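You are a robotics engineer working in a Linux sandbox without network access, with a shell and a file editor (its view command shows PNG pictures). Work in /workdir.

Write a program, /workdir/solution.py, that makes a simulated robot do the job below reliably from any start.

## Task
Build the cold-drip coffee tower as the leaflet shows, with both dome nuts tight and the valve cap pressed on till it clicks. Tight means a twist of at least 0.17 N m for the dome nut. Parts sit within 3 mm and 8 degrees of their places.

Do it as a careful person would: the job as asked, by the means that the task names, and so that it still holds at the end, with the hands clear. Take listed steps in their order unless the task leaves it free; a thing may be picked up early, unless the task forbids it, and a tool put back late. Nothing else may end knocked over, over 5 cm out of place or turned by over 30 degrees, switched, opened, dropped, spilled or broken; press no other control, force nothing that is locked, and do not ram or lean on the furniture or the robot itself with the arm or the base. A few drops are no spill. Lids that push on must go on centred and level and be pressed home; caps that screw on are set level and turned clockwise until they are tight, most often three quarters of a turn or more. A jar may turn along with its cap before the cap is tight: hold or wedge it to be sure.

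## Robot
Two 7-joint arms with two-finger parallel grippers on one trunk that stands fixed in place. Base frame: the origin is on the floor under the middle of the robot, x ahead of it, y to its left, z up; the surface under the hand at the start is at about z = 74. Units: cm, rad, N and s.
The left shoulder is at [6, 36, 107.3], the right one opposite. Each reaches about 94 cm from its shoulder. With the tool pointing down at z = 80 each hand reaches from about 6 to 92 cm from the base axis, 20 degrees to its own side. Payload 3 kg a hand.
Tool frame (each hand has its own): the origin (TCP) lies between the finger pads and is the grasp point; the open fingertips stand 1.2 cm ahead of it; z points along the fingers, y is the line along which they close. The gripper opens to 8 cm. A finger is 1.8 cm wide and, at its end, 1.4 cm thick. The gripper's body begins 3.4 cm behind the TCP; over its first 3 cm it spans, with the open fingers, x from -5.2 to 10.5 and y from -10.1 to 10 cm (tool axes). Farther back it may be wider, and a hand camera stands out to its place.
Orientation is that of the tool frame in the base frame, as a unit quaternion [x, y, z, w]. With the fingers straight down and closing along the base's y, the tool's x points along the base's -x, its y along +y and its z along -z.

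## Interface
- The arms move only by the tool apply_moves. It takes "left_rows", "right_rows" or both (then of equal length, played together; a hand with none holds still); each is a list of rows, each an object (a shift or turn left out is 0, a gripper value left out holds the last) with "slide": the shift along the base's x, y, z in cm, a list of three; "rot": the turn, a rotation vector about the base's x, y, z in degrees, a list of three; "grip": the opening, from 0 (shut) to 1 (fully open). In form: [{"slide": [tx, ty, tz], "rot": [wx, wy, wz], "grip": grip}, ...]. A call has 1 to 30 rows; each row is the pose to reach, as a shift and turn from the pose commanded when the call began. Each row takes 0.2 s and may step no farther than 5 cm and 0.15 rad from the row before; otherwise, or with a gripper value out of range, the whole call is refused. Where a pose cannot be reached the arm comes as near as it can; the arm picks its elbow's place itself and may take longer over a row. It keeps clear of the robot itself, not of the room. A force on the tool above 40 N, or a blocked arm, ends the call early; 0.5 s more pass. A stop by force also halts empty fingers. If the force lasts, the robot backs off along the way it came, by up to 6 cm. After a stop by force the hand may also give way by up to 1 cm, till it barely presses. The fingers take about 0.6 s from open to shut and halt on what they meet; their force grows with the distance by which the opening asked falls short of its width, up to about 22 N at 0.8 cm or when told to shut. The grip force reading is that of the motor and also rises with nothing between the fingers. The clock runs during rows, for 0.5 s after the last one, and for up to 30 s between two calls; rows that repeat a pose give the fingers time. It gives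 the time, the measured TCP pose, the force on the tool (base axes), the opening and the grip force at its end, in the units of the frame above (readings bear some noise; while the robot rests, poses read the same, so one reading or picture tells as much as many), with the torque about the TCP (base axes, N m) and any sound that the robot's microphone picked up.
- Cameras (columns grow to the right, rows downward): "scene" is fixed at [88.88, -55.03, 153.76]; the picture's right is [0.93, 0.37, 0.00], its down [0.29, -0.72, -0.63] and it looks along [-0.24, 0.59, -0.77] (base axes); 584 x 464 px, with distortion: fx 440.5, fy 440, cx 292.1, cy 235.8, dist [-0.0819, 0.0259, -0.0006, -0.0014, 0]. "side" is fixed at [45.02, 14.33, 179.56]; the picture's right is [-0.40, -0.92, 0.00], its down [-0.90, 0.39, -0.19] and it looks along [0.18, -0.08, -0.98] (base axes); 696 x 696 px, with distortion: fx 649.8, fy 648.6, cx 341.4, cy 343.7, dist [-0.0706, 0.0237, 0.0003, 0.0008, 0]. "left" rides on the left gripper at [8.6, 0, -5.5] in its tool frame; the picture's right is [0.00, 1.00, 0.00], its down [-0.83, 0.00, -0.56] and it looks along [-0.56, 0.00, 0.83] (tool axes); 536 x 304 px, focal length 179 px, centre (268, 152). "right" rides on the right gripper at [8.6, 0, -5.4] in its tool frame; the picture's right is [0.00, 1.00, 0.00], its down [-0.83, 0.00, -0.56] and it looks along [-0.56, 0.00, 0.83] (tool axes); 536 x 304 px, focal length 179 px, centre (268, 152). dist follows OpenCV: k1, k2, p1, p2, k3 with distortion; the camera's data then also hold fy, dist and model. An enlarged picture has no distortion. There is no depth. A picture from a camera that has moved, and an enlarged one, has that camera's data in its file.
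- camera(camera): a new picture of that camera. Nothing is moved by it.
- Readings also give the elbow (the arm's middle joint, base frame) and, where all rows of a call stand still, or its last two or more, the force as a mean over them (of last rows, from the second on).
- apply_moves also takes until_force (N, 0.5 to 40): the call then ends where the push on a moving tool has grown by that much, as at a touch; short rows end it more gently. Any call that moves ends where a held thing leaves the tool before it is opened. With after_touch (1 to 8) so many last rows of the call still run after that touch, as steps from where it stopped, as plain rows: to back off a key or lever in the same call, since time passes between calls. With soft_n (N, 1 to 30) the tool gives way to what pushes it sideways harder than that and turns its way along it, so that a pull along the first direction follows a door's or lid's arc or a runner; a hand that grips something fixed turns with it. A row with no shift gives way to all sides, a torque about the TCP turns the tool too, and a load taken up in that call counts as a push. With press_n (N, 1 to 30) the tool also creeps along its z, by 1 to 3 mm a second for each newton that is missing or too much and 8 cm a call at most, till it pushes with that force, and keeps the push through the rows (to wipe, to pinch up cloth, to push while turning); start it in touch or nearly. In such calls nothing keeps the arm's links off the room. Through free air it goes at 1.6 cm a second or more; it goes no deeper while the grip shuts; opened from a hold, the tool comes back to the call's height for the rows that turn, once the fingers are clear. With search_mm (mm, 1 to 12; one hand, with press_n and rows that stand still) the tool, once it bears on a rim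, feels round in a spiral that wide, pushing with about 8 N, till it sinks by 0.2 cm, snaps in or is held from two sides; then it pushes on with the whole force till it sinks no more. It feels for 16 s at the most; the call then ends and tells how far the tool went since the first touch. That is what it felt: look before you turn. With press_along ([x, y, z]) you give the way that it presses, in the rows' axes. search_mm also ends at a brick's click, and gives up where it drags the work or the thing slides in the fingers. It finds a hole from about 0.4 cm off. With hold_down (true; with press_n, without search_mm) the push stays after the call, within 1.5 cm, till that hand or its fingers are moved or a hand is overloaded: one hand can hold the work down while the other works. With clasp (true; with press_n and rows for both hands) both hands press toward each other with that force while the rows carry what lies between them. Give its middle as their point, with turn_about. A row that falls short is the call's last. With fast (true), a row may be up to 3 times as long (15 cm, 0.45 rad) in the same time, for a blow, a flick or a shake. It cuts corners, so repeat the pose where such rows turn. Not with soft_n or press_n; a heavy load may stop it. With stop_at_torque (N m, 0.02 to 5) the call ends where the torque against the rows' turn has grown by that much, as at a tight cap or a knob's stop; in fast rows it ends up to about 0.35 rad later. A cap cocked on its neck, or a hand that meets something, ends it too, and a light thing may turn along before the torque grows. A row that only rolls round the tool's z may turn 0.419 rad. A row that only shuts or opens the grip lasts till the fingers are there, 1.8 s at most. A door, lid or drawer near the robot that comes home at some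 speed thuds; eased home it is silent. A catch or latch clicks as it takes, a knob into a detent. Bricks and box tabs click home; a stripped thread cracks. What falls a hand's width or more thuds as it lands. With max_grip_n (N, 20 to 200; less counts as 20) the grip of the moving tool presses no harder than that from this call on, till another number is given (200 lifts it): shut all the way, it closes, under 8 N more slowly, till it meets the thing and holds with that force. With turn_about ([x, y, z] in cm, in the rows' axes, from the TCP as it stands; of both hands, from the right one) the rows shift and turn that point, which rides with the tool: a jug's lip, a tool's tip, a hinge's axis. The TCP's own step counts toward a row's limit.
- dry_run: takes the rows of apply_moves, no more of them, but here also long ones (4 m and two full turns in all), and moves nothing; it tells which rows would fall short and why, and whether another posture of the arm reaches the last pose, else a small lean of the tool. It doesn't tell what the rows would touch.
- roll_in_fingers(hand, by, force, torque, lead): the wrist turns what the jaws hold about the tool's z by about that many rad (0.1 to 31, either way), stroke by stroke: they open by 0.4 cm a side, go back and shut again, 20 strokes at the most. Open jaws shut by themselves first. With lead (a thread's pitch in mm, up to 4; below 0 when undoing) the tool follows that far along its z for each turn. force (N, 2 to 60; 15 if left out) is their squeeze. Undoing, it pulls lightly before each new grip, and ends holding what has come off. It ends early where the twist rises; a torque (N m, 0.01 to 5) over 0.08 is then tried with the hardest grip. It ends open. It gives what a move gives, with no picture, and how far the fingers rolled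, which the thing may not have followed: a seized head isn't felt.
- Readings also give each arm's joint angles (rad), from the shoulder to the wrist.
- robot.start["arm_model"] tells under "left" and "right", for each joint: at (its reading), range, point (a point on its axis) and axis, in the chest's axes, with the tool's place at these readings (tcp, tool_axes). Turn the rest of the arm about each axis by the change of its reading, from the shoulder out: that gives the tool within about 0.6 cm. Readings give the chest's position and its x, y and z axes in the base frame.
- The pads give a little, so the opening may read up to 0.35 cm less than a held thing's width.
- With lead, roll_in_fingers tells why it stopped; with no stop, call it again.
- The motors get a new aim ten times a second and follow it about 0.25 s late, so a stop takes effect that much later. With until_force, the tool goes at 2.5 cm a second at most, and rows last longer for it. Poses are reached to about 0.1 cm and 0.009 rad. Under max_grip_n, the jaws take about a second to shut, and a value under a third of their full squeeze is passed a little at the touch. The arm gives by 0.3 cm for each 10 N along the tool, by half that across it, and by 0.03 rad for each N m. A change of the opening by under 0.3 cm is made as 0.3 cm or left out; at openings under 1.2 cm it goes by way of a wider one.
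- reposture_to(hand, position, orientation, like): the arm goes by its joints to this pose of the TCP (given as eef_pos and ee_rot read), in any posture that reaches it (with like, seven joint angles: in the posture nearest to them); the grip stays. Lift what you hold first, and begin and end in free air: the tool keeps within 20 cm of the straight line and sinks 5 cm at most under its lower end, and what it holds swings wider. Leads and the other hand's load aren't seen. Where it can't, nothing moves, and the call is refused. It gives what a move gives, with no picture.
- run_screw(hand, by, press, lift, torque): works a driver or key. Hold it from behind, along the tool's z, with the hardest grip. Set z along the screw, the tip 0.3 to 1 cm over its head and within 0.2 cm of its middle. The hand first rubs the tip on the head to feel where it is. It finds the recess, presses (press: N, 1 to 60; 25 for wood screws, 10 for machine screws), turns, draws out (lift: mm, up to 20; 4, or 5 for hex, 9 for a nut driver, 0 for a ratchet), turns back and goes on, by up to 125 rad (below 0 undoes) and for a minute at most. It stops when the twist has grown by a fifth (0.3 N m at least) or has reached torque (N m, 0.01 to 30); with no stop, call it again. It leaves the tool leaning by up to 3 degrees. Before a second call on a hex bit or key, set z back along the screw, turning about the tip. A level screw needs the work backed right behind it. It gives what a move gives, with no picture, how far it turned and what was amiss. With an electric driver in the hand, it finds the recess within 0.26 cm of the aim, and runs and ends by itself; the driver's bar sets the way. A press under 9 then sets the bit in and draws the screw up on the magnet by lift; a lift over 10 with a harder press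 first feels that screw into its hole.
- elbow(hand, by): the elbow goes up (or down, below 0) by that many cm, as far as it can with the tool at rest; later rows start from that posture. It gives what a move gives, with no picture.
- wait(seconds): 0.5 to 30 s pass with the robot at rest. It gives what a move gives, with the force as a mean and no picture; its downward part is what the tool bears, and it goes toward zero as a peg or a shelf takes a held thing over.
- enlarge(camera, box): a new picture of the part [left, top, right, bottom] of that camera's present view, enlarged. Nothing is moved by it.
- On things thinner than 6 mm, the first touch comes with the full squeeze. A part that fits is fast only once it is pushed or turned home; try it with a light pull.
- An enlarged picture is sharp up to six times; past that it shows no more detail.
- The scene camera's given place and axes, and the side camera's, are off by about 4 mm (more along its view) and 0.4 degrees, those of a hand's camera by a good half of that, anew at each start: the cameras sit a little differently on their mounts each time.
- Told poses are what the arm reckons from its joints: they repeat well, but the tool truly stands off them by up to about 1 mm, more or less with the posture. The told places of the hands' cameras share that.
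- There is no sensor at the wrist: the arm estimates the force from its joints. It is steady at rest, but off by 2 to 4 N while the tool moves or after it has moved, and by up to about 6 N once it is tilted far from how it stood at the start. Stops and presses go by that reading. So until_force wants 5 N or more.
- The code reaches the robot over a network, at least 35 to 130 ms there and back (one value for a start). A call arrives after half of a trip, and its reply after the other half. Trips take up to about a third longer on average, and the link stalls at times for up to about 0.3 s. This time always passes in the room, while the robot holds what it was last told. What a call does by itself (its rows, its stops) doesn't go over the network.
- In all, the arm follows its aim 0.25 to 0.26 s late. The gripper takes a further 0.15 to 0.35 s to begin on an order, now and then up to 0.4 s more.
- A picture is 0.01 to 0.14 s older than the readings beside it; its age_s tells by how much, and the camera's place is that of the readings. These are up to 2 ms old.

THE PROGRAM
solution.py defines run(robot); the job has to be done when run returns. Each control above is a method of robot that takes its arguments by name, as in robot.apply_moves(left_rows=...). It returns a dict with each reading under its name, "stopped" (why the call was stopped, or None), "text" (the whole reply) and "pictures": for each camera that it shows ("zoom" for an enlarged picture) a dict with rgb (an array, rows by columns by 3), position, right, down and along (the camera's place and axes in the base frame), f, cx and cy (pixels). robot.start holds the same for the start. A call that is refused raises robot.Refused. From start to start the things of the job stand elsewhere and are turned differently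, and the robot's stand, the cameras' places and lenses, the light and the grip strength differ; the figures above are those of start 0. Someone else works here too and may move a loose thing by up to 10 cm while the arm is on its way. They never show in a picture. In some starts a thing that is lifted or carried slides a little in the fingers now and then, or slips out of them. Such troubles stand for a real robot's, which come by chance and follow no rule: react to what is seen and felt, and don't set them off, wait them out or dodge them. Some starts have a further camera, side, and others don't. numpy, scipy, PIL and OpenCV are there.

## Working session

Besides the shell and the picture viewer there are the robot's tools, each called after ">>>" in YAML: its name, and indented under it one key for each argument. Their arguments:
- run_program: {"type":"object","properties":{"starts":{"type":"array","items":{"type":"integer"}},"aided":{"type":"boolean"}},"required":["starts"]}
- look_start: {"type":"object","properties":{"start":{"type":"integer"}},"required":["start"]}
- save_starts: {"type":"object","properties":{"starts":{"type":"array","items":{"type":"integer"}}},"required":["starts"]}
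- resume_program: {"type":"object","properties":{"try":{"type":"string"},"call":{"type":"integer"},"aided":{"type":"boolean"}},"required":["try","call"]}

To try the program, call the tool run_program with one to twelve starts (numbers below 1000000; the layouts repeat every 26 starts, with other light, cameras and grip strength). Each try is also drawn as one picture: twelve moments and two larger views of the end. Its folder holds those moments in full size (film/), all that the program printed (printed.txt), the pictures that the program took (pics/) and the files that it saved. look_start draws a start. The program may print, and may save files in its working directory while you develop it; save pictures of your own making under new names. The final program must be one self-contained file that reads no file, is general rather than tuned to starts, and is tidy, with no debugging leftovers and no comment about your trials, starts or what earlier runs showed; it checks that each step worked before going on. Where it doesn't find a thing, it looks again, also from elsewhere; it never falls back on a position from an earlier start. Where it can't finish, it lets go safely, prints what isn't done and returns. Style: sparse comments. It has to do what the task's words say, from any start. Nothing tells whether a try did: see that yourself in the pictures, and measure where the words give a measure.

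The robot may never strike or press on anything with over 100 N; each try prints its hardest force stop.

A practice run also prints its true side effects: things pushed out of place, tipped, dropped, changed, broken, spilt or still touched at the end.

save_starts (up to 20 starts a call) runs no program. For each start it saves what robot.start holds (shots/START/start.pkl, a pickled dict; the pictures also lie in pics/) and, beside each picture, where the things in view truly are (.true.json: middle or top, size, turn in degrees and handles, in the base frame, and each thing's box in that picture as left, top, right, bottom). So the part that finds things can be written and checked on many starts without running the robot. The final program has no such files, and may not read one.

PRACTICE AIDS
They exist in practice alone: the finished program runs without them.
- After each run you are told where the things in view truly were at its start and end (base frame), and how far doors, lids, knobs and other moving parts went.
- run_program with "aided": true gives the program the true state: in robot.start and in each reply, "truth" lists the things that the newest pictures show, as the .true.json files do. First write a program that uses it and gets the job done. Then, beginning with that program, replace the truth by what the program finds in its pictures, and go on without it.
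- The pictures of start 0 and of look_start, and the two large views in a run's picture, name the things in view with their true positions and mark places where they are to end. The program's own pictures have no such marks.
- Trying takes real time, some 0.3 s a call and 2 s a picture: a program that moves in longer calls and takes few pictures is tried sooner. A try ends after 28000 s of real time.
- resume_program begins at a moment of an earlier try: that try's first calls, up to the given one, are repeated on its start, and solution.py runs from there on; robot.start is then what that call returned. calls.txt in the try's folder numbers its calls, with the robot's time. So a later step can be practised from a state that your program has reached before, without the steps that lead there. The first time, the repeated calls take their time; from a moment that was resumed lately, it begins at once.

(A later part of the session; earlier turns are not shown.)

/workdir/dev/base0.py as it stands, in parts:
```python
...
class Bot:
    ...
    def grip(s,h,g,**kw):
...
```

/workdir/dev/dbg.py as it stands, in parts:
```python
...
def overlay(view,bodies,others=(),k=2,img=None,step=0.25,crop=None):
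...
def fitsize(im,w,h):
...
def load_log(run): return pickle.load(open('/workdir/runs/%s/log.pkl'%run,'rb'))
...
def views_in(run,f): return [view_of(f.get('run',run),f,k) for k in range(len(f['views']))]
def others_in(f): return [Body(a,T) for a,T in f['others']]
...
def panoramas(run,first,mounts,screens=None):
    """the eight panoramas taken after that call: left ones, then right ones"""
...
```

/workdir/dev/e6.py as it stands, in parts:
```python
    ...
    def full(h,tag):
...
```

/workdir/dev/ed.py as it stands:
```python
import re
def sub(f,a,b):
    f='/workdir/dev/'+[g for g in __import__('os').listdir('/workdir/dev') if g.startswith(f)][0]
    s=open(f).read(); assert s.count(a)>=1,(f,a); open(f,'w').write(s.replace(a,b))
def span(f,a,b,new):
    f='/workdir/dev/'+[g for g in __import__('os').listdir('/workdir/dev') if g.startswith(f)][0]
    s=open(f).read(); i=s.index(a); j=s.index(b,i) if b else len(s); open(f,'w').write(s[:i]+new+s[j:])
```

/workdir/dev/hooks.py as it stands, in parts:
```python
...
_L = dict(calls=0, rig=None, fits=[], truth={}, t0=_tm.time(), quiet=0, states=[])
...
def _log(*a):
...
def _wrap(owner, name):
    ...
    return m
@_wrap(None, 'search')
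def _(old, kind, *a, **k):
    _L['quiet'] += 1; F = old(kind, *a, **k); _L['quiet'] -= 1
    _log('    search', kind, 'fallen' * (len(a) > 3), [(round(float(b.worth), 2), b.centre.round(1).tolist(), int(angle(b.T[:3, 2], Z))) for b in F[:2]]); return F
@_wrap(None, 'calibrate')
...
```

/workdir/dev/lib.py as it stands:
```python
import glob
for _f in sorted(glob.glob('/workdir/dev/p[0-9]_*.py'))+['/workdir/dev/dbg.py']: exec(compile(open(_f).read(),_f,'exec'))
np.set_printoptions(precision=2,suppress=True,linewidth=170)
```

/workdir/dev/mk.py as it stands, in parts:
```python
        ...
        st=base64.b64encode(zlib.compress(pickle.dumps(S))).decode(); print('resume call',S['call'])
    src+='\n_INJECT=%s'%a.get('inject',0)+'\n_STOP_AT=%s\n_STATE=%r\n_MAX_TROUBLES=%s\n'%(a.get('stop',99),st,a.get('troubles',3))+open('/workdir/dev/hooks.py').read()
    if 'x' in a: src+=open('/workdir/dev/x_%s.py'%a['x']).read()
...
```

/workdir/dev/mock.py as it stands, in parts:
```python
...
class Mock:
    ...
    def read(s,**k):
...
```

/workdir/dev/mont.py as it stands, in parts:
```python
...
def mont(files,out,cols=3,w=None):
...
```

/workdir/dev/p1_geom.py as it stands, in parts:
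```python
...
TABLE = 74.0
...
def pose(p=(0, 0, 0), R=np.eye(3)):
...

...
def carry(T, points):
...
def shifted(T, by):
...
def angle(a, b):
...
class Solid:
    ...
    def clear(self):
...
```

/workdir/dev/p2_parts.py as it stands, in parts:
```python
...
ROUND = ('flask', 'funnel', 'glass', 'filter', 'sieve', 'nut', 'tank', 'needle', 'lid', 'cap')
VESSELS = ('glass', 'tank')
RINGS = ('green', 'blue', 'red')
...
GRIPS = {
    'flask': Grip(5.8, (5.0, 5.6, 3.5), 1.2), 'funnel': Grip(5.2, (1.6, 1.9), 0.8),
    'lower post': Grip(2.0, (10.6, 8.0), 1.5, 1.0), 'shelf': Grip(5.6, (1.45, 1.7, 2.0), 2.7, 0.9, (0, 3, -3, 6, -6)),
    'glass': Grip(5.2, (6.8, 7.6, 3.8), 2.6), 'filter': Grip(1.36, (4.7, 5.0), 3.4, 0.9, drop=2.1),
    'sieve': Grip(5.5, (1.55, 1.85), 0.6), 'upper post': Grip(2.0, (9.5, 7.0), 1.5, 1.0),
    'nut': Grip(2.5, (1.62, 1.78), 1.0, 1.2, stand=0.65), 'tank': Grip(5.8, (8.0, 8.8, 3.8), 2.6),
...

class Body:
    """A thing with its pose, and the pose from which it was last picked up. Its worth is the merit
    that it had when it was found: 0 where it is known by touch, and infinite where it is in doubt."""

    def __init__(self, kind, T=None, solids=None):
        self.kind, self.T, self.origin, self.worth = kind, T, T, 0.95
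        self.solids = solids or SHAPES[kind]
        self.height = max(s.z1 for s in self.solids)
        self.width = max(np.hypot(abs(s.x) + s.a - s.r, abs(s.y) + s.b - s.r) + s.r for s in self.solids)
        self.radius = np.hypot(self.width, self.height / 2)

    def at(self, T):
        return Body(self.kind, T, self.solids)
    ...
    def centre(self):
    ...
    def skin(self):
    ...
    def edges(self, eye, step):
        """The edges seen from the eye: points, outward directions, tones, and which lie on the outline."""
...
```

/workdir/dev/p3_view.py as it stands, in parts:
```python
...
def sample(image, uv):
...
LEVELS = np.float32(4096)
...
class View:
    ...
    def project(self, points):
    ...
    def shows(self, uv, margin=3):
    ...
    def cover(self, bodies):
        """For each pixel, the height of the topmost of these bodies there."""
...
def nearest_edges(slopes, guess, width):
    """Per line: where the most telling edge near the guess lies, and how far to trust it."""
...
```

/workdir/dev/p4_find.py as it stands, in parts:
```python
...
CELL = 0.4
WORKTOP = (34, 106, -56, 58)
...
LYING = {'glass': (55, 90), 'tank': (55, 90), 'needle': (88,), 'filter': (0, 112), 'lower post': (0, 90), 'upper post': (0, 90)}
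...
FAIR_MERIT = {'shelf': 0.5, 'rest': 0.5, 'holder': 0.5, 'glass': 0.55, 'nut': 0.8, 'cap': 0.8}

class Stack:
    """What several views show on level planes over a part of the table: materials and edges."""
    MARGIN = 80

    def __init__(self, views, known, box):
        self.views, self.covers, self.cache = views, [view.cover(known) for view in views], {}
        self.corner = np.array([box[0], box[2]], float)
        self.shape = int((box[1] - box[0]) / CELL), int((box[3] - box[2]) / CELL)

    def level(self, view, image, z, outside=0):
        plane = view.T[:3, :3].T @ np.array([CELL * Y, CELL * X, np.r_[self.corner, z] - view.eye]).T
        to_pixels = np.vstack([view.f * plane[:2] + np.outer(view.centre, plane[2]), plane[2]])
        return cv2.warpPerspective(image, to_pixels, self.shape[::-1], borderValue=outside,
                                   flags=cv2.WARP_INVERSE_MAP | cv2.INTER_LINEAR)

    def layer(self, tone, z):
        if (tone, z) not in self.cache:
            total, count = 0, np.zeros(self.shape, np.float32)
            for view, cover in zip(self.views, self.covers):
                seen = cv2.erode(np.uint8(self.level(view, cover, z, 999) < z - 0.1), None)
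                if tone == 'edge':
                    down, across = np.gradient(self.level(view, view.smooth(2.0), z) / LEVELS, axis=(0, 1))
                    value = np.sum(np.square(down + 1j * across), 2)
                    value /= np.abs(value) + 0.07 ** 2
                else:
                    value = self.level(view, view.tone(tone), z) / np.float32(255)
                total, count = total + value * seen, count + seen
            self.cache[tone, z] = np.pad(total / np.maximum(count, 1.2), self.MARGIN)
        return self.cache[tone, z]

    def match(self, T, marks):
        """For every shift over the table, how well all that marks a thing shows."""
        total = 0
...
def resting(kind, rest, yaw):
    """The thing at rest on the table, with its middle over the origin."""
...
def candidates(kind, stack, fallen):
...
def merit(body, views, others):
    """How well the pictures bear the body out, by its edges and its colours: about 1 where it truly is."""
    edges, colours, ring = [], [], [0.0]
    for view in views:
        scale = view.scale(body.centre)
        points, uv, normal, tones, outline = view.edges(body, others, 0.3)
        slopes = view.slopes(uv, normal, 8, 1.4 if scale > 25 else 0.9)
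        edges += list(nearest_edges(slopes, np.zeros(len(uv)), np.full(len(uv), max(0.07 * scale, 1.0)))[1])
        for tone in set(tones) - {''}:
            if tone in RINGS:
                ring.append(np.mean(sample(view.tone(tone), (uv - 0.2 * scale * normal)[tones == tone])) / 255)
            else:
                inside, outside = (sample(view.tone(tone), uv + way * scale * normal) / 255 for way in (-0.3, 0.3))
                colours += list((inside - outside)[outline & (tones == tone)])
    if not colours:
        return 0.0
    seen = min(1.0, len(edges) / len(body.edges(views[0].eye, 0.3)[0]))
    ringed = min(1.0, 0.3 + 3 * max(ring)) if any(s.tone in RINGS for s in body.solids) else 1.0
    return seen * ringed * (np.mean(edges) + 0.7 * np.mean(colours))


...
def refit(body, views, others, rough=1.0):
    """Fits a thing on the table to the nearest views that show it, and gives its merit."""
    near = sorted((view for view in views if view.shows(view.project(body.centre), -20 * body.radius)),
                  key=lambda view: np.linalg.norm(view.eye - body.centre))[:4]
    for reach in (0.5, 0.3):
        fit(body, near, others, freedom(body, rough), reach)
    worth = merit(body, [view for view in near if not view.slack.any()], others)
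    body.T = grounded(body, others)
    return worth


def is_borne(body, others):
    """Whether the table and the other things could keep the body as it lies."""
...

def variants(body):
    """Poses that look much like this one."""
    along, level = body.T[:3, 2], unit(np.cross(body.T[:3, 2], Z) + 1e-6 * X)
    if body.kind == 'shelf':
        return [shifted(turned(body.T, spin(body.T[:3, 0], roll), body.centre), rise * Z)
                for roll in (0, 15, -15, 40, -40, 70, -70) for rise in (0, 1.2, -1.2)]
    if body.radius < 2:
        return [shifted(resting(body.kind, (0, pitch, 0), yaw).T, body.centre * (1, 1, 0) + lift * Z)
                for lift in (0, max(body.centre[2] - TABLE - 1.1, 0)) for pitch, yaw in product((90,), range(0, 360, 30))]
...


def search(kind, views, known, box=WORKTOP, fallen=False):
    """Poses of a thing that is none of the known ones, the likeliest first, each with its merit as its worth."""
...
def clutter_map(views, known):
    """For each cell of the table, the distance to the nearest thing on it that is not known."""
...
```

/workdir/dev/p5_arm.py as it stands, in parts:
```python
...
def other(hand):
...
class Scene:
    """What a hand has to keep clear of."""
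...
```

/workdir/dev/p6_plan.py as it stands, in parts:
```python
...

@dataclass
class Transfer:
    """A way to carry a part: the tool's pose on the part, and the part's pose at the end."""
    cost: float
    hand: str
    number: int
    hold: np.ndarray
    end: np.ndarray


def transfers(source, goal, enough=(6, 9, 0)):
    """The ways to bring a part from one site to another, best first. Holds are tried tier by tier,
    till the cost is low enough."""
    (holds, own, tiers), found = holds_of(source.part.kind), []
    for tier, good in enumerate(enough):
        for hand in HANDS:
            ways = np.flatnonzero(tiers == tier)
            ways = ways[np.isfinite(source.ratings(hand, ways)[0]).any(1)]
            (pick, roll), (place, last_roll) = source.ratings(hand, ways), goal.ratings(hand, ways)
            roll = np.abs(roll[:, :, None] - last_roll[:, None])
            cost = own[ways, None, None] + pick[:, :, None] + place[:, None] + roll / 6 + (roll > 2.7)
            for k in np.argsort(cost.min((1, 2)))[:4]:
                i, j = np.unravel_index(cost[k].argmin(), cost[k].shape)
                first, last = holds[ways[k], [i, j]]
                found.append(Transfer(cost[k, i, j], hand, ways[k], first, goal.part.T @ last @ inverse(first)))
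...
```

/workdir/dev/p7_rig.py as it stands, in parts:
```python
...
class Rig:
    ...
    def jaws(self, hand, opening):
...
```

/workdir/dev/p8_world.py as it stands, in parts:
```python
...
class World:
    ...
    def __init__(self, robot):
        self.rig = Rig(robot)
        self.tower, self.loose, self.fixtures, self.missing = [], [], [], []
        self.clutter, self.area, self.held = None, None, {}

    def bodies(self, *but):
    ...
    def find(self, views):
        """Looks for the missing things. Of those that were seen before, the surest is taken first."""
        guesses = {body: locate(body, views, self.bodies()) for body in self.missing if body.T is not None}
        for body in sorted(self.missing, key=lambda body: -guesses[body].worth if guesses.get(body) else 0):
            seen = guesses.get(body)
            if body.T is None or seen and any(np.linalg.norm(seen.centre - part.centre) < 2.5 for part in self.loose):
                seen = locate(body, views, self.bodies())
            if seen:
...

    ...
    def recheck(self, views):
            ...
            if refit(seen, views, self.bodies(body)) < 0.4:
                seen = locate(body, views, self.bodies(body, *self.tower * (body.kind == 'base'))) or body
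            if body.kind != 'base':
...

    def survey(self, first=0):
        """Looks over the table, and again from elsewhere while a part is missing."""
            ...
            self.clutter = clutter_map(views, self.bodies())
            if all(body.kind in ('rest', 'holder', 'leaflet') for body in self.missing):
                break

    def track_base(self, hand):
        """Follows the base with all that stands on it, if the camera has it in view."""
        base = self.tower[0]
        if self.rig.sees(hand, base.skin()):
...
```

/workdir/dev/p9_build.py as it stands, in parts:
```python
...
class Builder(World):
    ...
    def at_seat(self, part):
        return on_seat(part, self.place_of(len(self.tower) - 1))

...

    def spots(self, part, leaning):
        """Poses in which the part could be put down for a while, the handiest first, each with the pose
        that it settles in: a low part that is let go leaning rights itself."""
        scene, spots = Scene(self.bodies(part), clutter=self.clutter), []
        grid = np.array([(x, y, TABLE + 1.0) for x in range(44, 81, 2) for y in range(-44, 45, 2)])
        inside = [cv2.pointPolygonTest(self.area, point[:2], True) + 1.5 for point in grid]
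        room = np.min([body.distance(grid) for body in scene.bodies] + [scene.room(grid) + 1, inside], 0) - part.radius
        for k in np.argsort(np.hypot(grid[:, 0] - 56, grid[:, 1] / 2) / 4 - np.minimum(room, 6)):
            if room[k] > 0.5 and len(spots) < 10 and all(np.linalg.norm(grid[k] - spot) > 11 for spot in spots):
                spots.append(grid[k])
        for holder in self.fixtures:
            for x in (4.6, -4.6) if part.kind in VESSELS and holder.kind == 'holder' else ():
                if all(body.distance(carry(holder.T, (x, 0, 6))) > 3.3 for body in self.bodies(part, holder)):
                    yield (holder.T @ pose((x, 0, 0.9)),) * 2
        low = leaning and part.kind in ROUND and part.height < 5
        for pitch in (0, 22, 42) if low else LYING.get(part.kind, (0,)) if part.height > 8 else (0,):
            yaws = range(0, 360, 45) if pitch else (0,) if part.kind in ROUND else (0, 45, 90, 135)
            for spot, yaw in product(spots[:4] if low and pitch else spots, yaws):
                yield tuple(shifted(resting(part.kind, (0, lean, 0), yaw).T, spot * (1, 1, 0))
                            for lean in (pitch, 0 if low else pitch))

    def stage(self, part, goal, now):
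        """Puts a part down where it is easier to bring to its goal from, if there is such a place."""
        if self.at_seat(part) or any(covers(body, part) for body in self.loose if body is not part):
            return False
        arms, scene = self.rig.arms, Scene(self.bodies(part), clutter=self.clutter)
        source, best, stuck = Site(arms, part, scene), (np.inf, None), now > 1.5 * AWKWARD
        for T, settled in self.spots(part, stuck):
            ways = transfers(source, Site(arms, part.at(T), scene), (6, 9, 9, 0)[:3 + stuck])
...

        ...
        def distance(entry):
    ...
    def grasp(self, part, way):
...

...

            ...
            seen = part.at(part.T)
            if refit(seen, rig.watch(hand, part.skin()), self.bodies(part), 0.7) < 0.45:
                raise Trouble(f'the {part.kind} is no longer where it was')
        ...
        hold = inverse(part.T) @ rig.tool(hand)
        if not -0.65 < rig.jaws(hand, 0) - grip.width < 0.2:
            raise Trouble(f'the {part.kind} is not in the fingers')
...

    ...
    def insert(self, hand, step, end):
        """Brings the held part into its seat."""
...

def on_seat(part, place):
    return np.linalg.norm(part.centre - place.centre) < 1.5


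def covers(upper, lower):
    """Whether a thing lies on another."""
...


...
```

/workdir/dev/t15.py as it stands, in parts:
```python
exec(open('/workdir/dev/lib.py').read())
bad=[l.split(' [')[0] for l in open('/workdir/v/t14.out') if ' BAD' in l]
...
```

View /workdir/v/a.png

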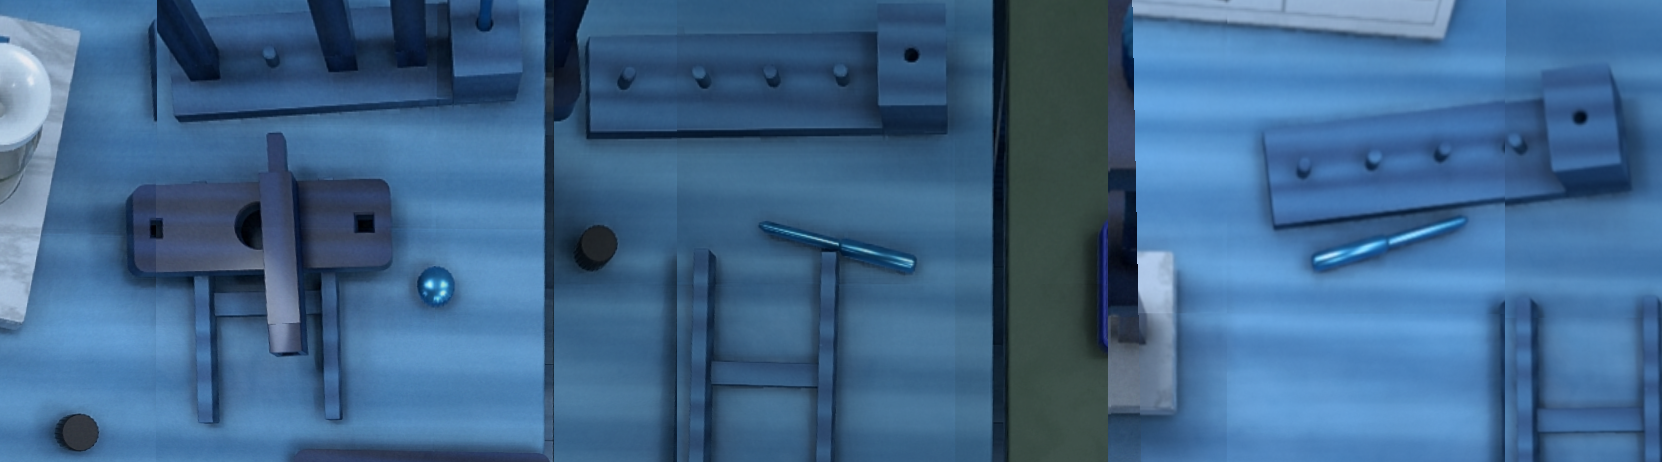

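```bash
cd /workdir; cat > dev/st.py <<'E'
import re,glob,sys,collections,numpy as np
D=collections.defaultdict(list)
for f in sorted(glob.glob('/workdir/runs/0*/printed.txt')):
    if int(f.split('/')[-2][:3])<int(sys.argv[1]): continue
    for l in open(f):
        m=re.search(r'^\[(\d+).*refit ([a-z ]+) v(\d) merit (\S+) share (\S+) moved \[(.*?)\] ?(ERR \[(.*?)\] tilt (\S+)/(\d+))?',l)
        if m:
            e=np.linalg.norm(np.array(m[8].split(),float)) if m[8] else np.nan
            D[m[2]].append((float(m[4]),float(m[5]),e,f.split('/')[-2][:3]+'_'+f.split('/')[-2][9:]+':'+m[1],m[10]))
for k,v in D.items():
    g=[x for x in v if x[2]<.5]; b=[x for x in v if not x[2]<.5]
    print(k,len(g),'merit',np.quantile([x[0] for x in g],(0,.05,.25,.5)).round(2) if g else '','share',np.quantile([x[1] for x in g],(0,.05,.25,.5)).round(2) if g else '', 'low:',[(x[0],x[1],x[3],x[4]) for x in sorted(g)[:3] if x[0]<.6])
    print('     other',' '.join('%.2f/%.2f/%.1f'%x[:3] for x in sorted(b)[:14]))
E
python3 dev/st.py 21 | cut -c1-260
```

```text
flask 30 merit [1.13 1.16 1.21 1.23] share [0.4  0.44 0.5  0.54] low: []
     other 0.02/0.09/5.7
funnel 31 merit [1.39 1.45 1.48 1.5 ] share [0.65 0.68 0.7  0.74] low: []
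     other 0.18/0.15/4.3
lower post 80 merit [0.51 0.6  0.83 0.93] share [0.48 0.55 0.63 0.67] low: [(0.51, 0.65, '024_60:308', '0'), (0.56, 0.59, '022_34:160', '0'), (0.58, 0.71, '023_10:103', '0')]
     other 0.35/0.17/nan 0.35/0.18/nan 0.37/0.20/nan 0.41/0.25/nan 0.48/0.11/nan 0.49/0.13/nan 0.50/0.28/nan 0.52/0.18/nan 0.53/0.49/0.8 0.64/0.34/nan 0.64/0.53/0.8
shelf 65 merit [0.76 0.9  1.07 1.14] share [0.47 0.53 0.64 0.68] low: []
     other 
glass 45 merit [0.37 0.45 0.63 0.92] share [0.22 0.36 0.39 0.43] low: [(0.37, 0.39, '024_66:659', '46'), (0.38, 0.39, '024_66:554', '46'), (0.44, 0.45, '024_68:1033', '55')]
     other -0.00/0.07/nan 0.01/0.08/nan 0.05/0.06/nan
filter 38 merit [1.32 1.44 1.46 1.47] share [0.55 0.59 0.68 0.73] low: []
     other 
sieve 29 merit [1.04 1.09 1.23 1.27] share [0.39 0.48 0.55 0.59] low: []
     other 0.04/0.05/nan
upper post 68 merit [0.62 0.85 0.94 1.08] share [0.31 0.41 0.53 0.62] low: []
     other 
nut 33 merit [0.31 0.87 1.37 1.42] share [0.34 0.42 0.65 0.73] low: [(0.31, 0.41, '023_5:155', '0')]
     other 0.58/0.26/0.9 0.65/0.36/0.8 0.69/0.35/0.7 0.69/0.36/0.8 1.12/0.36/0.5 1.15/0.43/0.6 1.34/0.69/nan 1.36/0.71/nan 1.37/0.57/nan 1.38/0.80/nan 1.40/0.73/nan 1.41/0.69/nan 1.42/0.74/nan 1.42/0.80/nan
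tank 37 merit [0.4  0.61 0.85 1.  ] share [0.19 0.31 0.44 0.5 ] low: [(0.4, 0.5, '023_5:463', '0'), (0.59, 0.19, '022_32:109', '52')]
     other 0.08/0.08/3.0 0.15/0.09/nan
needle 25 merit [0.99 1.05 1.13 1.21] share [0.17 0.36 0.48 0.58] low: []
     other 0.14/0.09/nan 0.30/0.15/nan 0.46/0.18/nan 0.50/0.14/nan
lid 30 merit [1.18 1.2  1.24 1.34] share [0.39 0.42 0.51 0.55] low: []
     other 
cap 0 merit  share  low: []
     other 0.32/0.13/nan 1.29/0.49/nan 1.30/0.55/nan 1.30/0.57/nan 1.31/0.55/nan 1.31/0.58/nan 1.32/0.56/nan 1.32/0.57/nan 1.33/0.48/nan 1.33/0.54/nan 1.34/0.59/nan 1.35/0.56/nan 1.36/0.37/nan 1.36/0.54/nan
```

```bash
cd /workdir; cat > dev/tmp.py <<'E'
exec(open('/workdir/dev/lib.py').read())
def parts(body,views,others):
  for view in views:
    scale = view.scale(body.centre)
    points, uv, normal, tones, outline = view.edges(body, others, 0.3)
    if not len(uv): continue
    slopes = view.slopes(uv, normal, 8, 1.4 if scale > 25 else 0.9)
    e=nearest_edges(slopes, np.zeros(len(uv)), np.full(len(uv), max(0.07 * scale, 1.0)))[1].mean(); o={}
    for tone in set(tones)-{''}:
        if tone in RINGS:
            o[tone]=np.mean(sample(view.tone(tone), (uv - 0.2 * scale * normal)[tones == tone])) / 255
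            o['col']=np.round(np.median(sample(view.image/LEVELS, (uv - 0.2 * scale * normal)[tones == tone]),0)-np.median(sample(view.image/LEVELS, (uv + 0.9 * scale * normal)[outline&(tones=='glass')]),0),2)
        else:
            i,u=(sample(view.tone(tone), uv + way * scale * normal)[outline&(tones==tone)].mean() / 255 for way in (-0.3, 0.3)); o[tone]='%.2f-%.2f'%(i,u)
    print('  scale %.0f n %d e %.2f'%(scale,len(uv),e),{str(k):v for k,v in o.items()})
ims=[]
for run,no in (('024_start66',553),('024_start66',484),('024_start68',1032)):
    L=load_log(run); f=[f for f in L['fits'] if abs(f['no']-no)<3 and f['kind']=='glass'][-1]
    V=views_in(run,f); b=Body('glass',f['after']); print(run,no); parts(b,V,others_in(f))
    ims+=[fitsize(overlay(v,[b],others_in(f),k=1,step=.6),420,330) for v in V]
mont(ims,'/workdir/v/a.png',4)
E
python3 dev/tmp.py 2>&1 | tail -22 | cut -c1-250
```

```text
/workdir/dev/tmp.py:14: RuntimeWarning: Mean of empty slice.
  i,u=(sample(view.tone(tone), uv + way * scale * normal)[outline&(tones==tone)].mean() / 255 for way in (-0.3, 0.3)); o[tone]='%.2f-%.2f'%(i,u)
numpy/_core/_methods.py:144: RuntimeWarning: invalid value encountered in scalar divide
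  ret = ret.dtype.type(ret / rcount)
024_start66 553
  scale 32 n 258 e 0.58 {'glass': '0.56-0.12', 'brass': 'nan-nan', 'red': np.float64(0.044677871148459385), 'col': array([-0.15, -0.26,  0.42], dtype=float32)}
  scale 29 n 153 e 0.52 {'glass': '0.87-0.08', 'brass': '0.88-0.12', 'red': np.float64(0.45588235294117646), 'col': array([-0.51, -0.05,  0.55], dtype=float32)}
024_start66 484
  scale 30 n 263 e 0.61 {'glass': '0.62-0.10', 'brass': 'nan-nan', 'red': np.float64(0.09135154061624651), 'col': array([-0.08, -0.16,  0.27], dtype=float32)}
  scale 27 n 308 e 0.47 {'glass': '0.76-0.10', 'brass': '0.79-0.09', 'red': np.float64(0.2714285714285714), 'col': array([-0.4 , -0.21,  0.35], dtype=float32)}
024_start68 1032
  scale 33 n 247 e 0.60 {'glass': '0.76-0.02', 'brass': 'nan-nan', 'red': np.float64(0.030217086834733894), 'col': array([ 0.03, -0.24,  0.38], dtype=float32)}
  scale 31 n 231 e 0.32 {'glass': '0.68-0.15', 'brass': '0.85-0.11', 'red': np.float64(0.12539792387543253), 'col': array([-0.  , -0.34,  0.56], dtype=float32)}
```

View /workdir/v/a.png

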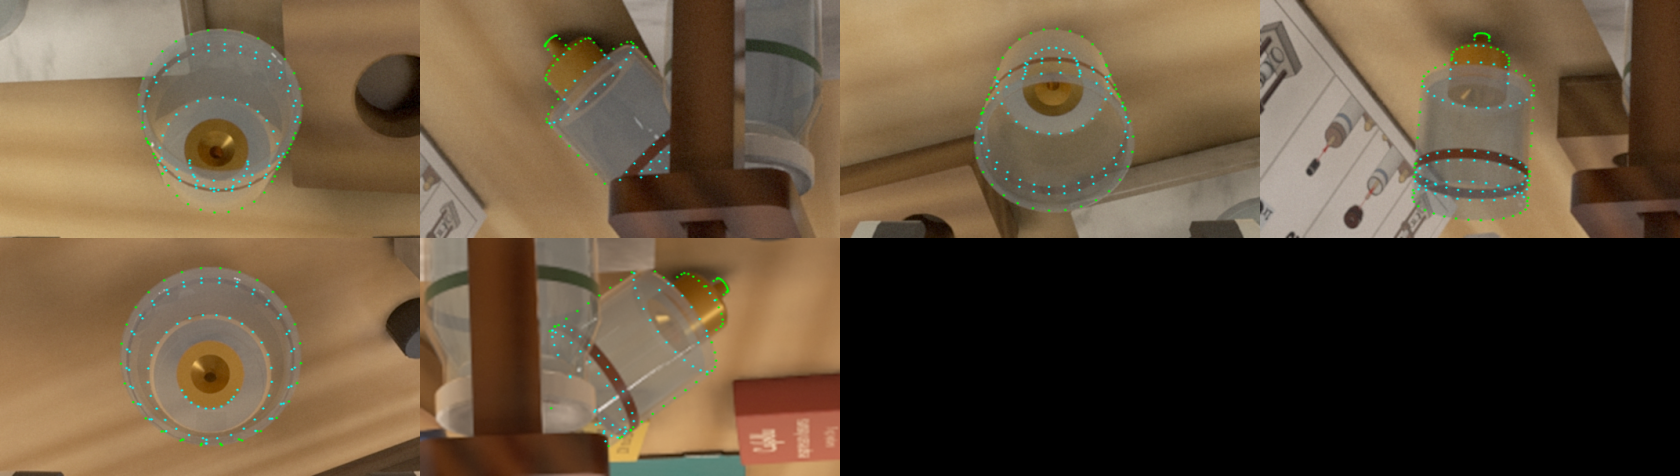

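```bash
cd /workdir; cp -r dev /workdir/dev_ctx6_backup; python3 - <<'E'
exec(open('/workdir/dev/ed.py').read())
span('p9','    def spots(self','    def stage(self','''    def spots(self, part, leaning):
        """Poses in which the part could be put down for a while, the handiest first, each with the pose
        that it settles in: a low part that is let go leaning rights itself."""
        for holder in self.fixtures:
            for x in (4.6, -4.6) if part.kind in VESSELS and holder.kind == 'holder' else ():
                if all(body.distance(carry(holder.T, (x, 0, 6))) > 3.3 for body in self.bodies(part, holder)):
                    yield (holder.T @ pose((x, 0, 0.9)),) * 2
        grid = np.stack(np.meshgrid(np.arange(36, 90), np.arange(-52, 53), TABLE + 1.0, indexing='ij'), -1)[:, :, 0]
        inside = np.apply_along_axis(lambda point: cv2.pointPolygonTest(self.area, point[:2], True), 2, grid)
        gaps = [body.distance(grid + rise * Z) for body in self.bodies(part) for rise in (0, 2)]
        room = np.float32(np.min(gaps + [Scene([], clutter=self.clutter).room(grid) + 1, inside + 1.5], 0))
        effort = np.hypot(grid[..., 0] - 56, grid[..., 1] / 2) / 4
        low = leaning and part.kind in ROUND and part.height < 5
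        for pitch in (0, 22, 42) if low else LYING.get(part.kind, (0,)) if part.height > 8 else (0,):
            found = []
            for yaw in range(0, 360, 45) if pitch else (0,) if part.kind in ROUND else (0, 45, 90, 135):
                poses = [resting(part.kind, (0, lean, 0), yaw).T for lean in (pitch, 0 if low else pitch)]
                outline = cv2.convexHull(np.int32(np.round(part.at(poses[0]).skin()[:, 1::-1]) + 12))
                gap = cv2.erode(room, cv2.fillConvexPoly(np.zeros((25, 25), np.uint8), outline, 1))
                cost = np.where(gap > 0.8, effort - np.minimum(gap, 6), np.inf)
                for _ in range(4 if low and pitch else 10):
                    if np.isfinite(cost.min()):
                        spot = grid.reshape(-1, 3)[cost.argmin()]
                        found.append((cost.min(), tuple(shifted(T, spot * (1, 1, 0)) for T in poses)))
                        cost[np.linalg.norm(grid - spot, axis=2) < 11] = np.inf
            yield from (poses for _, poses in sorted(found, key=lambda pair: pair[0]))

''')
sub('p9',"self.bodies(part), 0.7) < 0.45:","self.bodies(part), 0.7) < (0.22 if part.ringed else 0.45):")
sub('p9',"rig.jaws(hand, 0) - grip.width < 0.2:","rig.jaws(hand, 0) - grip.width < 0.15:")
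sub('p2',"        self.radius = np.hypot(self.width, self.height / 2)\n","        self.radius = np.hypot(self.width, self.height / 2)\n        self.ringed = any(s.tone in RINGS for s in self.solids)\n")
sub('p4',"if any(s.tone in RINGS for s in body.solids) else 1.0","if body.ringed else 1.0")
# background
span('p4','class Stack:','    def level(','''@dataclass
class Survey:
    """Views of the whole table with the things that are known in them, and the same from the start."""
    views: list
    known: list
    before: 'Survey' = None

    def near(self, body):
        return sorted((view for view in self.views if view.shows(view.project(body.centre), -20 * body.radius)),
                      key=lambda view: np.linalg.norm(view.eye - body.centre))[:4]


class Stack:
    """What several views show on level planes over a part of the table: materials and edges,
    less those that were there from the start."""
    MARGIN = 80

    def __init__(self, survey, box):
        self.views, self.covers, self.cache = survey.views, [view.cover(survey.known) for view in survey.views], {}
        self.corner = np.array([box[0], box[2]], float)
        self.shape = int((box[1] - box[0]) / CELL), int((box[3] - box[2]) / CELL)
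        self.before = survey.before and Stack(Survey(survey.before.views, survey.before.known + survey.known), box)

''')
sub('p4',"""            self.cache[tone, z] = np.pad(total / np.maximum(count, 1.2), self.MARGIN)
""","""            self.cache[tone, z] = np.pad(total / np.maximum(count, 1.2), self.MARGIN)
            if self.before:
                self.cache[tone, z] -= self.before.layer(tone, z)
                self.before.cache.clear()
""")
E
grep -n "views, known\|views, others\|Stack(" dev/p4_find.py dev/p8_world.py dev/p9_build.py | cut -c1-170; grep -n "search(\|locate(\|Stack(\|judge(\|clutter_map(\|refit(" dev/t*.py dev/mock.py dev/x_*.py dev/hooks.py | cut -c1-140; cat dev/t13.py dev/all4.sh
```

```text
dev/p4_find.py:40:        self.before = survey.before and Stack(Survey(survey.before.views, survey.before.known + survey.known), box)
dev/p4_find.py:165:def merit(body, views, others):
dev/p4_find.py:202:def refit(body, views, others, rough=1.0):
dev/p4_find.py:221:def judge(body, views, known):
dev/p4_find.py:223:    worth = refit(body, views, known)
dev/p4_find.py:246:def search(kind, views, known, box=WORKTOP, fallen=False):
dev/p4_find.py:250:            body.worth = judge(body, views, known)
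dev/p4_find.py:253:    found = ranked(candidates(kind, Stack(views, known, box), fallen))
dev/p4_find.py:259:def locate(lost, views, known):
dev/p4_find.py:262:    found = [(body.worth, body) for body in search(lost.kind, views, known)[:1]]
dev/p4_find.py:265:            body.worth = judge(body, views, known)
dev/p4_find.py:271:            found += [(body.worth - 0.1, body) for body in search(lost.kind, views, known, box, True)[:1]]
dev/p4_find.py:275:def clutter_map(views, known):
dev/p4_find.py:277:    stack, inner = Stack(views, [], WORKTOP), slice(Stack.MARGIN, -Stack.MARGIN)
dev/t11.py:9:    old=[b for b in old if refit(b,V,K)>.5 and all(o.distance(b.centre)>.3 for o in K)]; K+=old
dev/t11.py:20:        U=search(kind,V,K); F=search(kind,V,K,box,True); B=sorted([(m+.12,b) for m,b in U]+F,key=lambda p:-p[0])
dev/t12.py:16:        m=[refit(b,V,K+old)-max(np.linalg.norm(b.centre-c)-.3,0)-max(abs(angle(b.T[:3,2],Z)-t['tilt'])-5,0)/20 for b in B]; ne
dev/t12.py:19:        o=[x for x in allb if x is not b]; m=refit(b.at(b.T),V,o)
dev/t13.py:1:"""locate() against the reference poses, one part missing at a time; t13.py half [kinds]"""
dev/t13.py:17:        F=locate(lost,V,K); e,a=apart(b,F) if F else (9,9)
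dev/t4.py:5:        F=[(b.worth,b) for b in search(kind,V,known)]
dev/t6.py:4:    C=clutter_map(V,K); im=ortho(V,res=.4,box=WORKTOP); im[C[::-1,::-1][:im.shape[0],:im.shape[1]]==0]=(255,0,255); cv2.imwrite(
dev/t8.py:4:    if not os.path.exists(cf): np.save(cf,clutter_map(views_of(s)[0],K))
"""locate() against the reference poses, one part missing at a time; t13.py half [kinds]"""
exec(open('/workdir/dev/lib.py').read())
R=[r for r in pickle.load(open('/workdir/v/ref%s.pkl'%sys.argv[1],'rb')) if r[5]>.5]
kinds=sys.argv[2].split(',') if len(sys.argv)>2 and sys.argv[2]!='all' else None
def apart(a,b):
    if a.kind=='shelf': return np.linalg.norm(a.centre-b.centre), max(min(x,180-x) for x in (angle(a.T[:3,0],b.T[:3,0]),angle(a.T[:3,2],b.T[:3,2])))
    return np.linalg.norm(a.centre-b.centre), angle(a.T[:3,2],b.T[:3,2])
for run,n,g,V in drop_groups(sorted({r[0] for r in R})):
    G=[r for r in R if r[:2]==(run,n)]
    E=[r for r in G if (not kinds or any(k in r[2] for k in kinds)) and (angle(r[3][:3,2],Z)>3 or r[3][2,3]>74.6 or 'post' in r[2] or 'every' in sys.argv)]
    if not E: continue
    V=V()
    for _,_,kind,T,K,m,_ in E:
        b=Body(kind,T); K=[Body(*k) for k in K]
        K+=[o for o in (Body(r[2],r[3]) for r in G) if all(np.linalg.norm(o.centre-k.centre)>1 for k in K+[b])]
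        lost=Body(kind,pose((b.centre+(5,-4,0))*(1,1,0)+80*Z)); t0=time.time()
        F=locate(lost,V,K); e,a=apart(b,F) if F else (9,9)
        print(kind,run[9:],n,'t%d'%angle(T[:3,2],Z),'|','ok %.2f'%F.worth if e<.4 and a<(6 if b.height>4 else 16) else 'BAD %.2f/%.2f e%.1f a%d'%(F.worth if F else 0,m,e,a),'| %.0f'%(time.time()-t0),flush=True)
export OMP_NUM_THREADS=1 OPENBLAS_NUM_THREADS=1; (python3 dev/t4.py 0 1 2 3 4 5 6 7 8 9 > v/o1.txt &  python3 dev/t4.py 10 11 12 13 14 15 16 17 18 19 > v/o2.txt; wait); cat v/o1.txt v/o2.txt
```

```bash
cd /workdir; python3 - <<'E'
exec(open('/workdir/dev/ed.py').read())
span('p4','@dataclass\nclass Survey:','class Stack:','')
span('p4','def judge(','def variants(','')
sub('p4','''    near = sorted((view for view in views if view.shows(view.project(body.centre), -20 * body.radius)),
                  key=lambda view: np.linalg.norm(view.eye - body.centre))[:4]
    for reach''','''    near = nearest_views(body, views)
    for reach''')
sub('p4','def refit(','''def nearest_views(body, views):
    return sorted((view for view in views if view.shows(view.project(body.centre), -20 * body.radius)),
                  key=lambda view: np.linalg.norm(view.eye - body.centre))[:4]


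def refit(''')
span('p4','def search(','def clutter_map(','''@dataclass
class Survey:
    """Views of the whole table with the things that are known in them, and the same from the start."""
    views: list
    known: list
    before: 'Survey' = None

    def judge(self, body):
        """Fits a guess and gives its merit: less where it is unlikely to lie so, or showed before it could be there."""
        worth = refit(body, self.views, self.known)
        if any(other.distance(body.centre) < min(0.3, body.width - 0.9) for other in self.known):
            return 0.0
        if body.kind in GRIPS:
            worth -= 0.2 * (not is_borne(body, self.known)) + 0.12 * (body.T[2, 2] < -0.7)
        if self.before and not any(old.kind == body.kind and together(old, body, 2.0) for old in self.before.known):
            worth -= 1.5 * max(merit(body, nearest_views(body, self.before.views), self.before.known) - 0.25, 0)
        return worth

    def ranked(self, bodies, found=()):
        for body in bodies:
            body.worth = self.judge(body)
        return sorted([*found, *bodies], key=lambda body: -body.worth)

    def search(self, kind, box=WORKTOP, fallen=False):
        """Poses of a thing that is none of the known ones, the likeliest first, each with its merit as its worth."""
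        found = self.ranked(candidates(kind, Stack(self, box), fallen))
        for count in (3, 1) if fallen else (1,) * (kind in VESSELS):
            found = self.ranked([body.at(T) for body in found[:count] for T in variants(body)], found)
        return found

    def locate(self, lost):
        """Looks for a thing as things usually lie, where it was last, fallen near there, and fallen anywhere."""
        fair, boxes = FAIR_MERIT.get(lost.kind, 0.62), [(WORKTOP, 0.15)]
        found = [(body.worth, body) for body in replace(self, before=None).search(lost.kind)[:1]]
        if lost.T is not None:
            found += [(body.worth, body) for body in self.ranked([lost.at(lost.T), lost.at(lost.origin)])]
            x, y = lost.centre[:2]
            boxes.insert(0, ((x - 18, x + 18, y - 18, y + 18), 0.45))
        for box, enough in boxes if lost.kind in GRIPS else ():
            if all(body.worth < fair + enough for _, body in found):
                found += [(body.worth - 0.1, body) for body in self.search(lost.kind, box, True)[:1]]
        return max((pair for pair in found if pair[1].worth > fair), key=lambda pair: pair[0], default=(0, None))[1]


''')
sub('p4',"Stack(views, [], WORKTOP), slice","Stack(Survey(views, []), WORKTOP), slice")
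sub('p2','''class Body:''','''def together(one, another, within=1.5):
    return np.linalg.norm(one.centre - another.centre) < within


class Body:''')
span('p9','def on_seat(','def covers(','')
sub('p9','on_seat(','together(')
sub('p8',"self.clutter, self.area, self.held = None, None, {}","self.clutter, self.area, self.before, self.held = None, None, None, {}")
sub('p8',"""        guesses = {body: locate(body, views, self.bodies()) for body in self.missing if body.T is not None}
""","""        def locate(body):
            return Survey(views, self.bodies(), self.before).locate(body)

        guesses = {body: locate(body) for body in self.missing if body.T is not None}
""")
sub('p8',"any(np.linalg.norm(seen.centre - part.centre) < 2.5 for part in self.loose):\n                seen = locate(body, views, self.bodies())","any(together(seen, part, 2.5) for part in self.loose):\n                seen = locate(body)")
sub('p8',"seen = locate(body, views, self.bodies(body, *self.tower * (body.kind == 'base'))) or body","seen = Survey(views, self.bodies(body, *self.tower * (body.kind == 'base'))).locate(body) or body")
sub('p8',"""            if all(body.kind in ('rest', 'holder', 'leaflet') for body in self.missing):
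                break
""","""            if all(body.kind in ('rest', 'holder', 'leaflet') for body in self.missing):
                self.before = self.before or Survey(views, [body.at(body.T) for body in self.bodies()])
                break
        for view in self.before.views if self.before else ():
            view.cache.clear()
""")
s=open('/workdir/dev/hooks.py').read()
s=s.replace("""@_wrap(None, 'search')
def _(old, kind, *a, **k):
    _L['quiet'] += 1; F = old(kind, *a, **k); _L['quiet'] -= 1
    _log('    search', kind, 'fallen' * (len(a) > 3),""","""@_wrap(Survey, 'search')
def _(old, self, kind, *a, **k):
    _L['quiet'] += 1; F = old(self, kind, *a, **k); _L['quiet'] -= 1
    _log('    search', kind, 'fallen' * (len(a) > 1),""")
open('/workdir/dev/hooks.py','w').write(s)
s=open('/workdir/dev/t4.py').read().replace("search(kind,V,known)","Survey(V,known).search(kind)"); open('/workdir/dev/t4.py','w').write(s)
s=open('/workdir/dev/t13.py').read().replace("    V=V()\n","    V=V(); BF=before_of(run)\n").replace("locate(lost,V,K)","Survey(V,K,BF).locate(lost)"); open('/workdir/dev/t13.py','w').write(s)
open('/workdir/dev/dbg.py','a').write('''def before_of(run):
    S=load_log(run)['states'][0]
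    return Survey(panoramas(run,2,S['mounts']),[Body(k,T) for x in ('tower','loose','fixtures') for k,T in S[x]])
''')
E
cat > dev/tmp.py <<'E'
exec(open('/workdir/dev/lib.py').read())
for run,c,kind,at in (('024_start60',320,'lower post',(72,-25)),('024_start53',1239,'needle',(75,-30))):
    L=load_log(run); S=[s for s in L['states'] if s['call']<c][-1]; M=S['mounts']
    K=[Body(k,T) for x in ('tower','loose','fixtures') for k,T in S[x]]
    l=[l for l in open('/workdir/runs/%s/printed.txt'%run) if l.startswith('[%d '%c) and 'DROP' in l][0]; print(l.strip())
    o=np.array(l.split('[')[2].split(']')[0].split(),float); K.remove(min([b for b in K if b.kind==kind],key=lambda b:np.linalg.norm(b.T[:3,3]-o)))
    V=panoramas(run,c,M); t=time.time()
    Sv=Survey(V,K,before_of(run))
    for box in ((at[0]-18,at[0]+18,at[1]-18,at[1]+18),WORKTOP):
        F=Sv.search(kind,box,True); print([(round(b.worth,2),b.centre.round(1).tolist(),int(angle(b.T[:3,2],Z))) for b in F[:12:3]],time.time()-t)
E
python3 dev/tmp.py 2>&1 | tail -22 | sed 's/np.float64//g' | cut -c1-250
```

```text
[320 403s] DROP lower post [ 82.74 -29.37  75.  ] [ 62.76 -30.77  91.29]
[((0.85), [69.6, -30.7, 77.5], 90), ((0.85), [69.6, -30.7, 77.5], 90), ((0.85), [69.6, -30.8, 77.5], 90), ((0.65), [69.5, -30.6, 77.7], 90)] 31.40584421157837
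[((0.85), [69.6, -30.7, 77.5], 90), ((0.85), [69.6, -30.7, 77.5], 90), ((0.85), [69.6, -30.7, 77.5], 90), ((0.65), [69.5, -30.6, 77.7], 90)] 70.01218509674072
[1239 1824s] DROP needle [ 85.53 -37.26  74.4 ] [ 81.61 -30.41  91.36]
[((1.24), [74.6, -32.2, 74.6], 88), ((1.24), [74.6, -32.2, 74.6], 88), ((1.18), [74.3, -32.2, 75.0], 94), ((0.98), [74.9, -31.3, 74.6], 90)] 15.436351776123047
[((1.24), [74.6, -32.2, 74.6], 88), ((1.24), [74.6, -32.2, 74.6], 88), ((1.24), [74.6, -32.2, 74.6], 88), ((0.98), [74.9, -31.3, 74.6], 90)] 36.647934436798096
```

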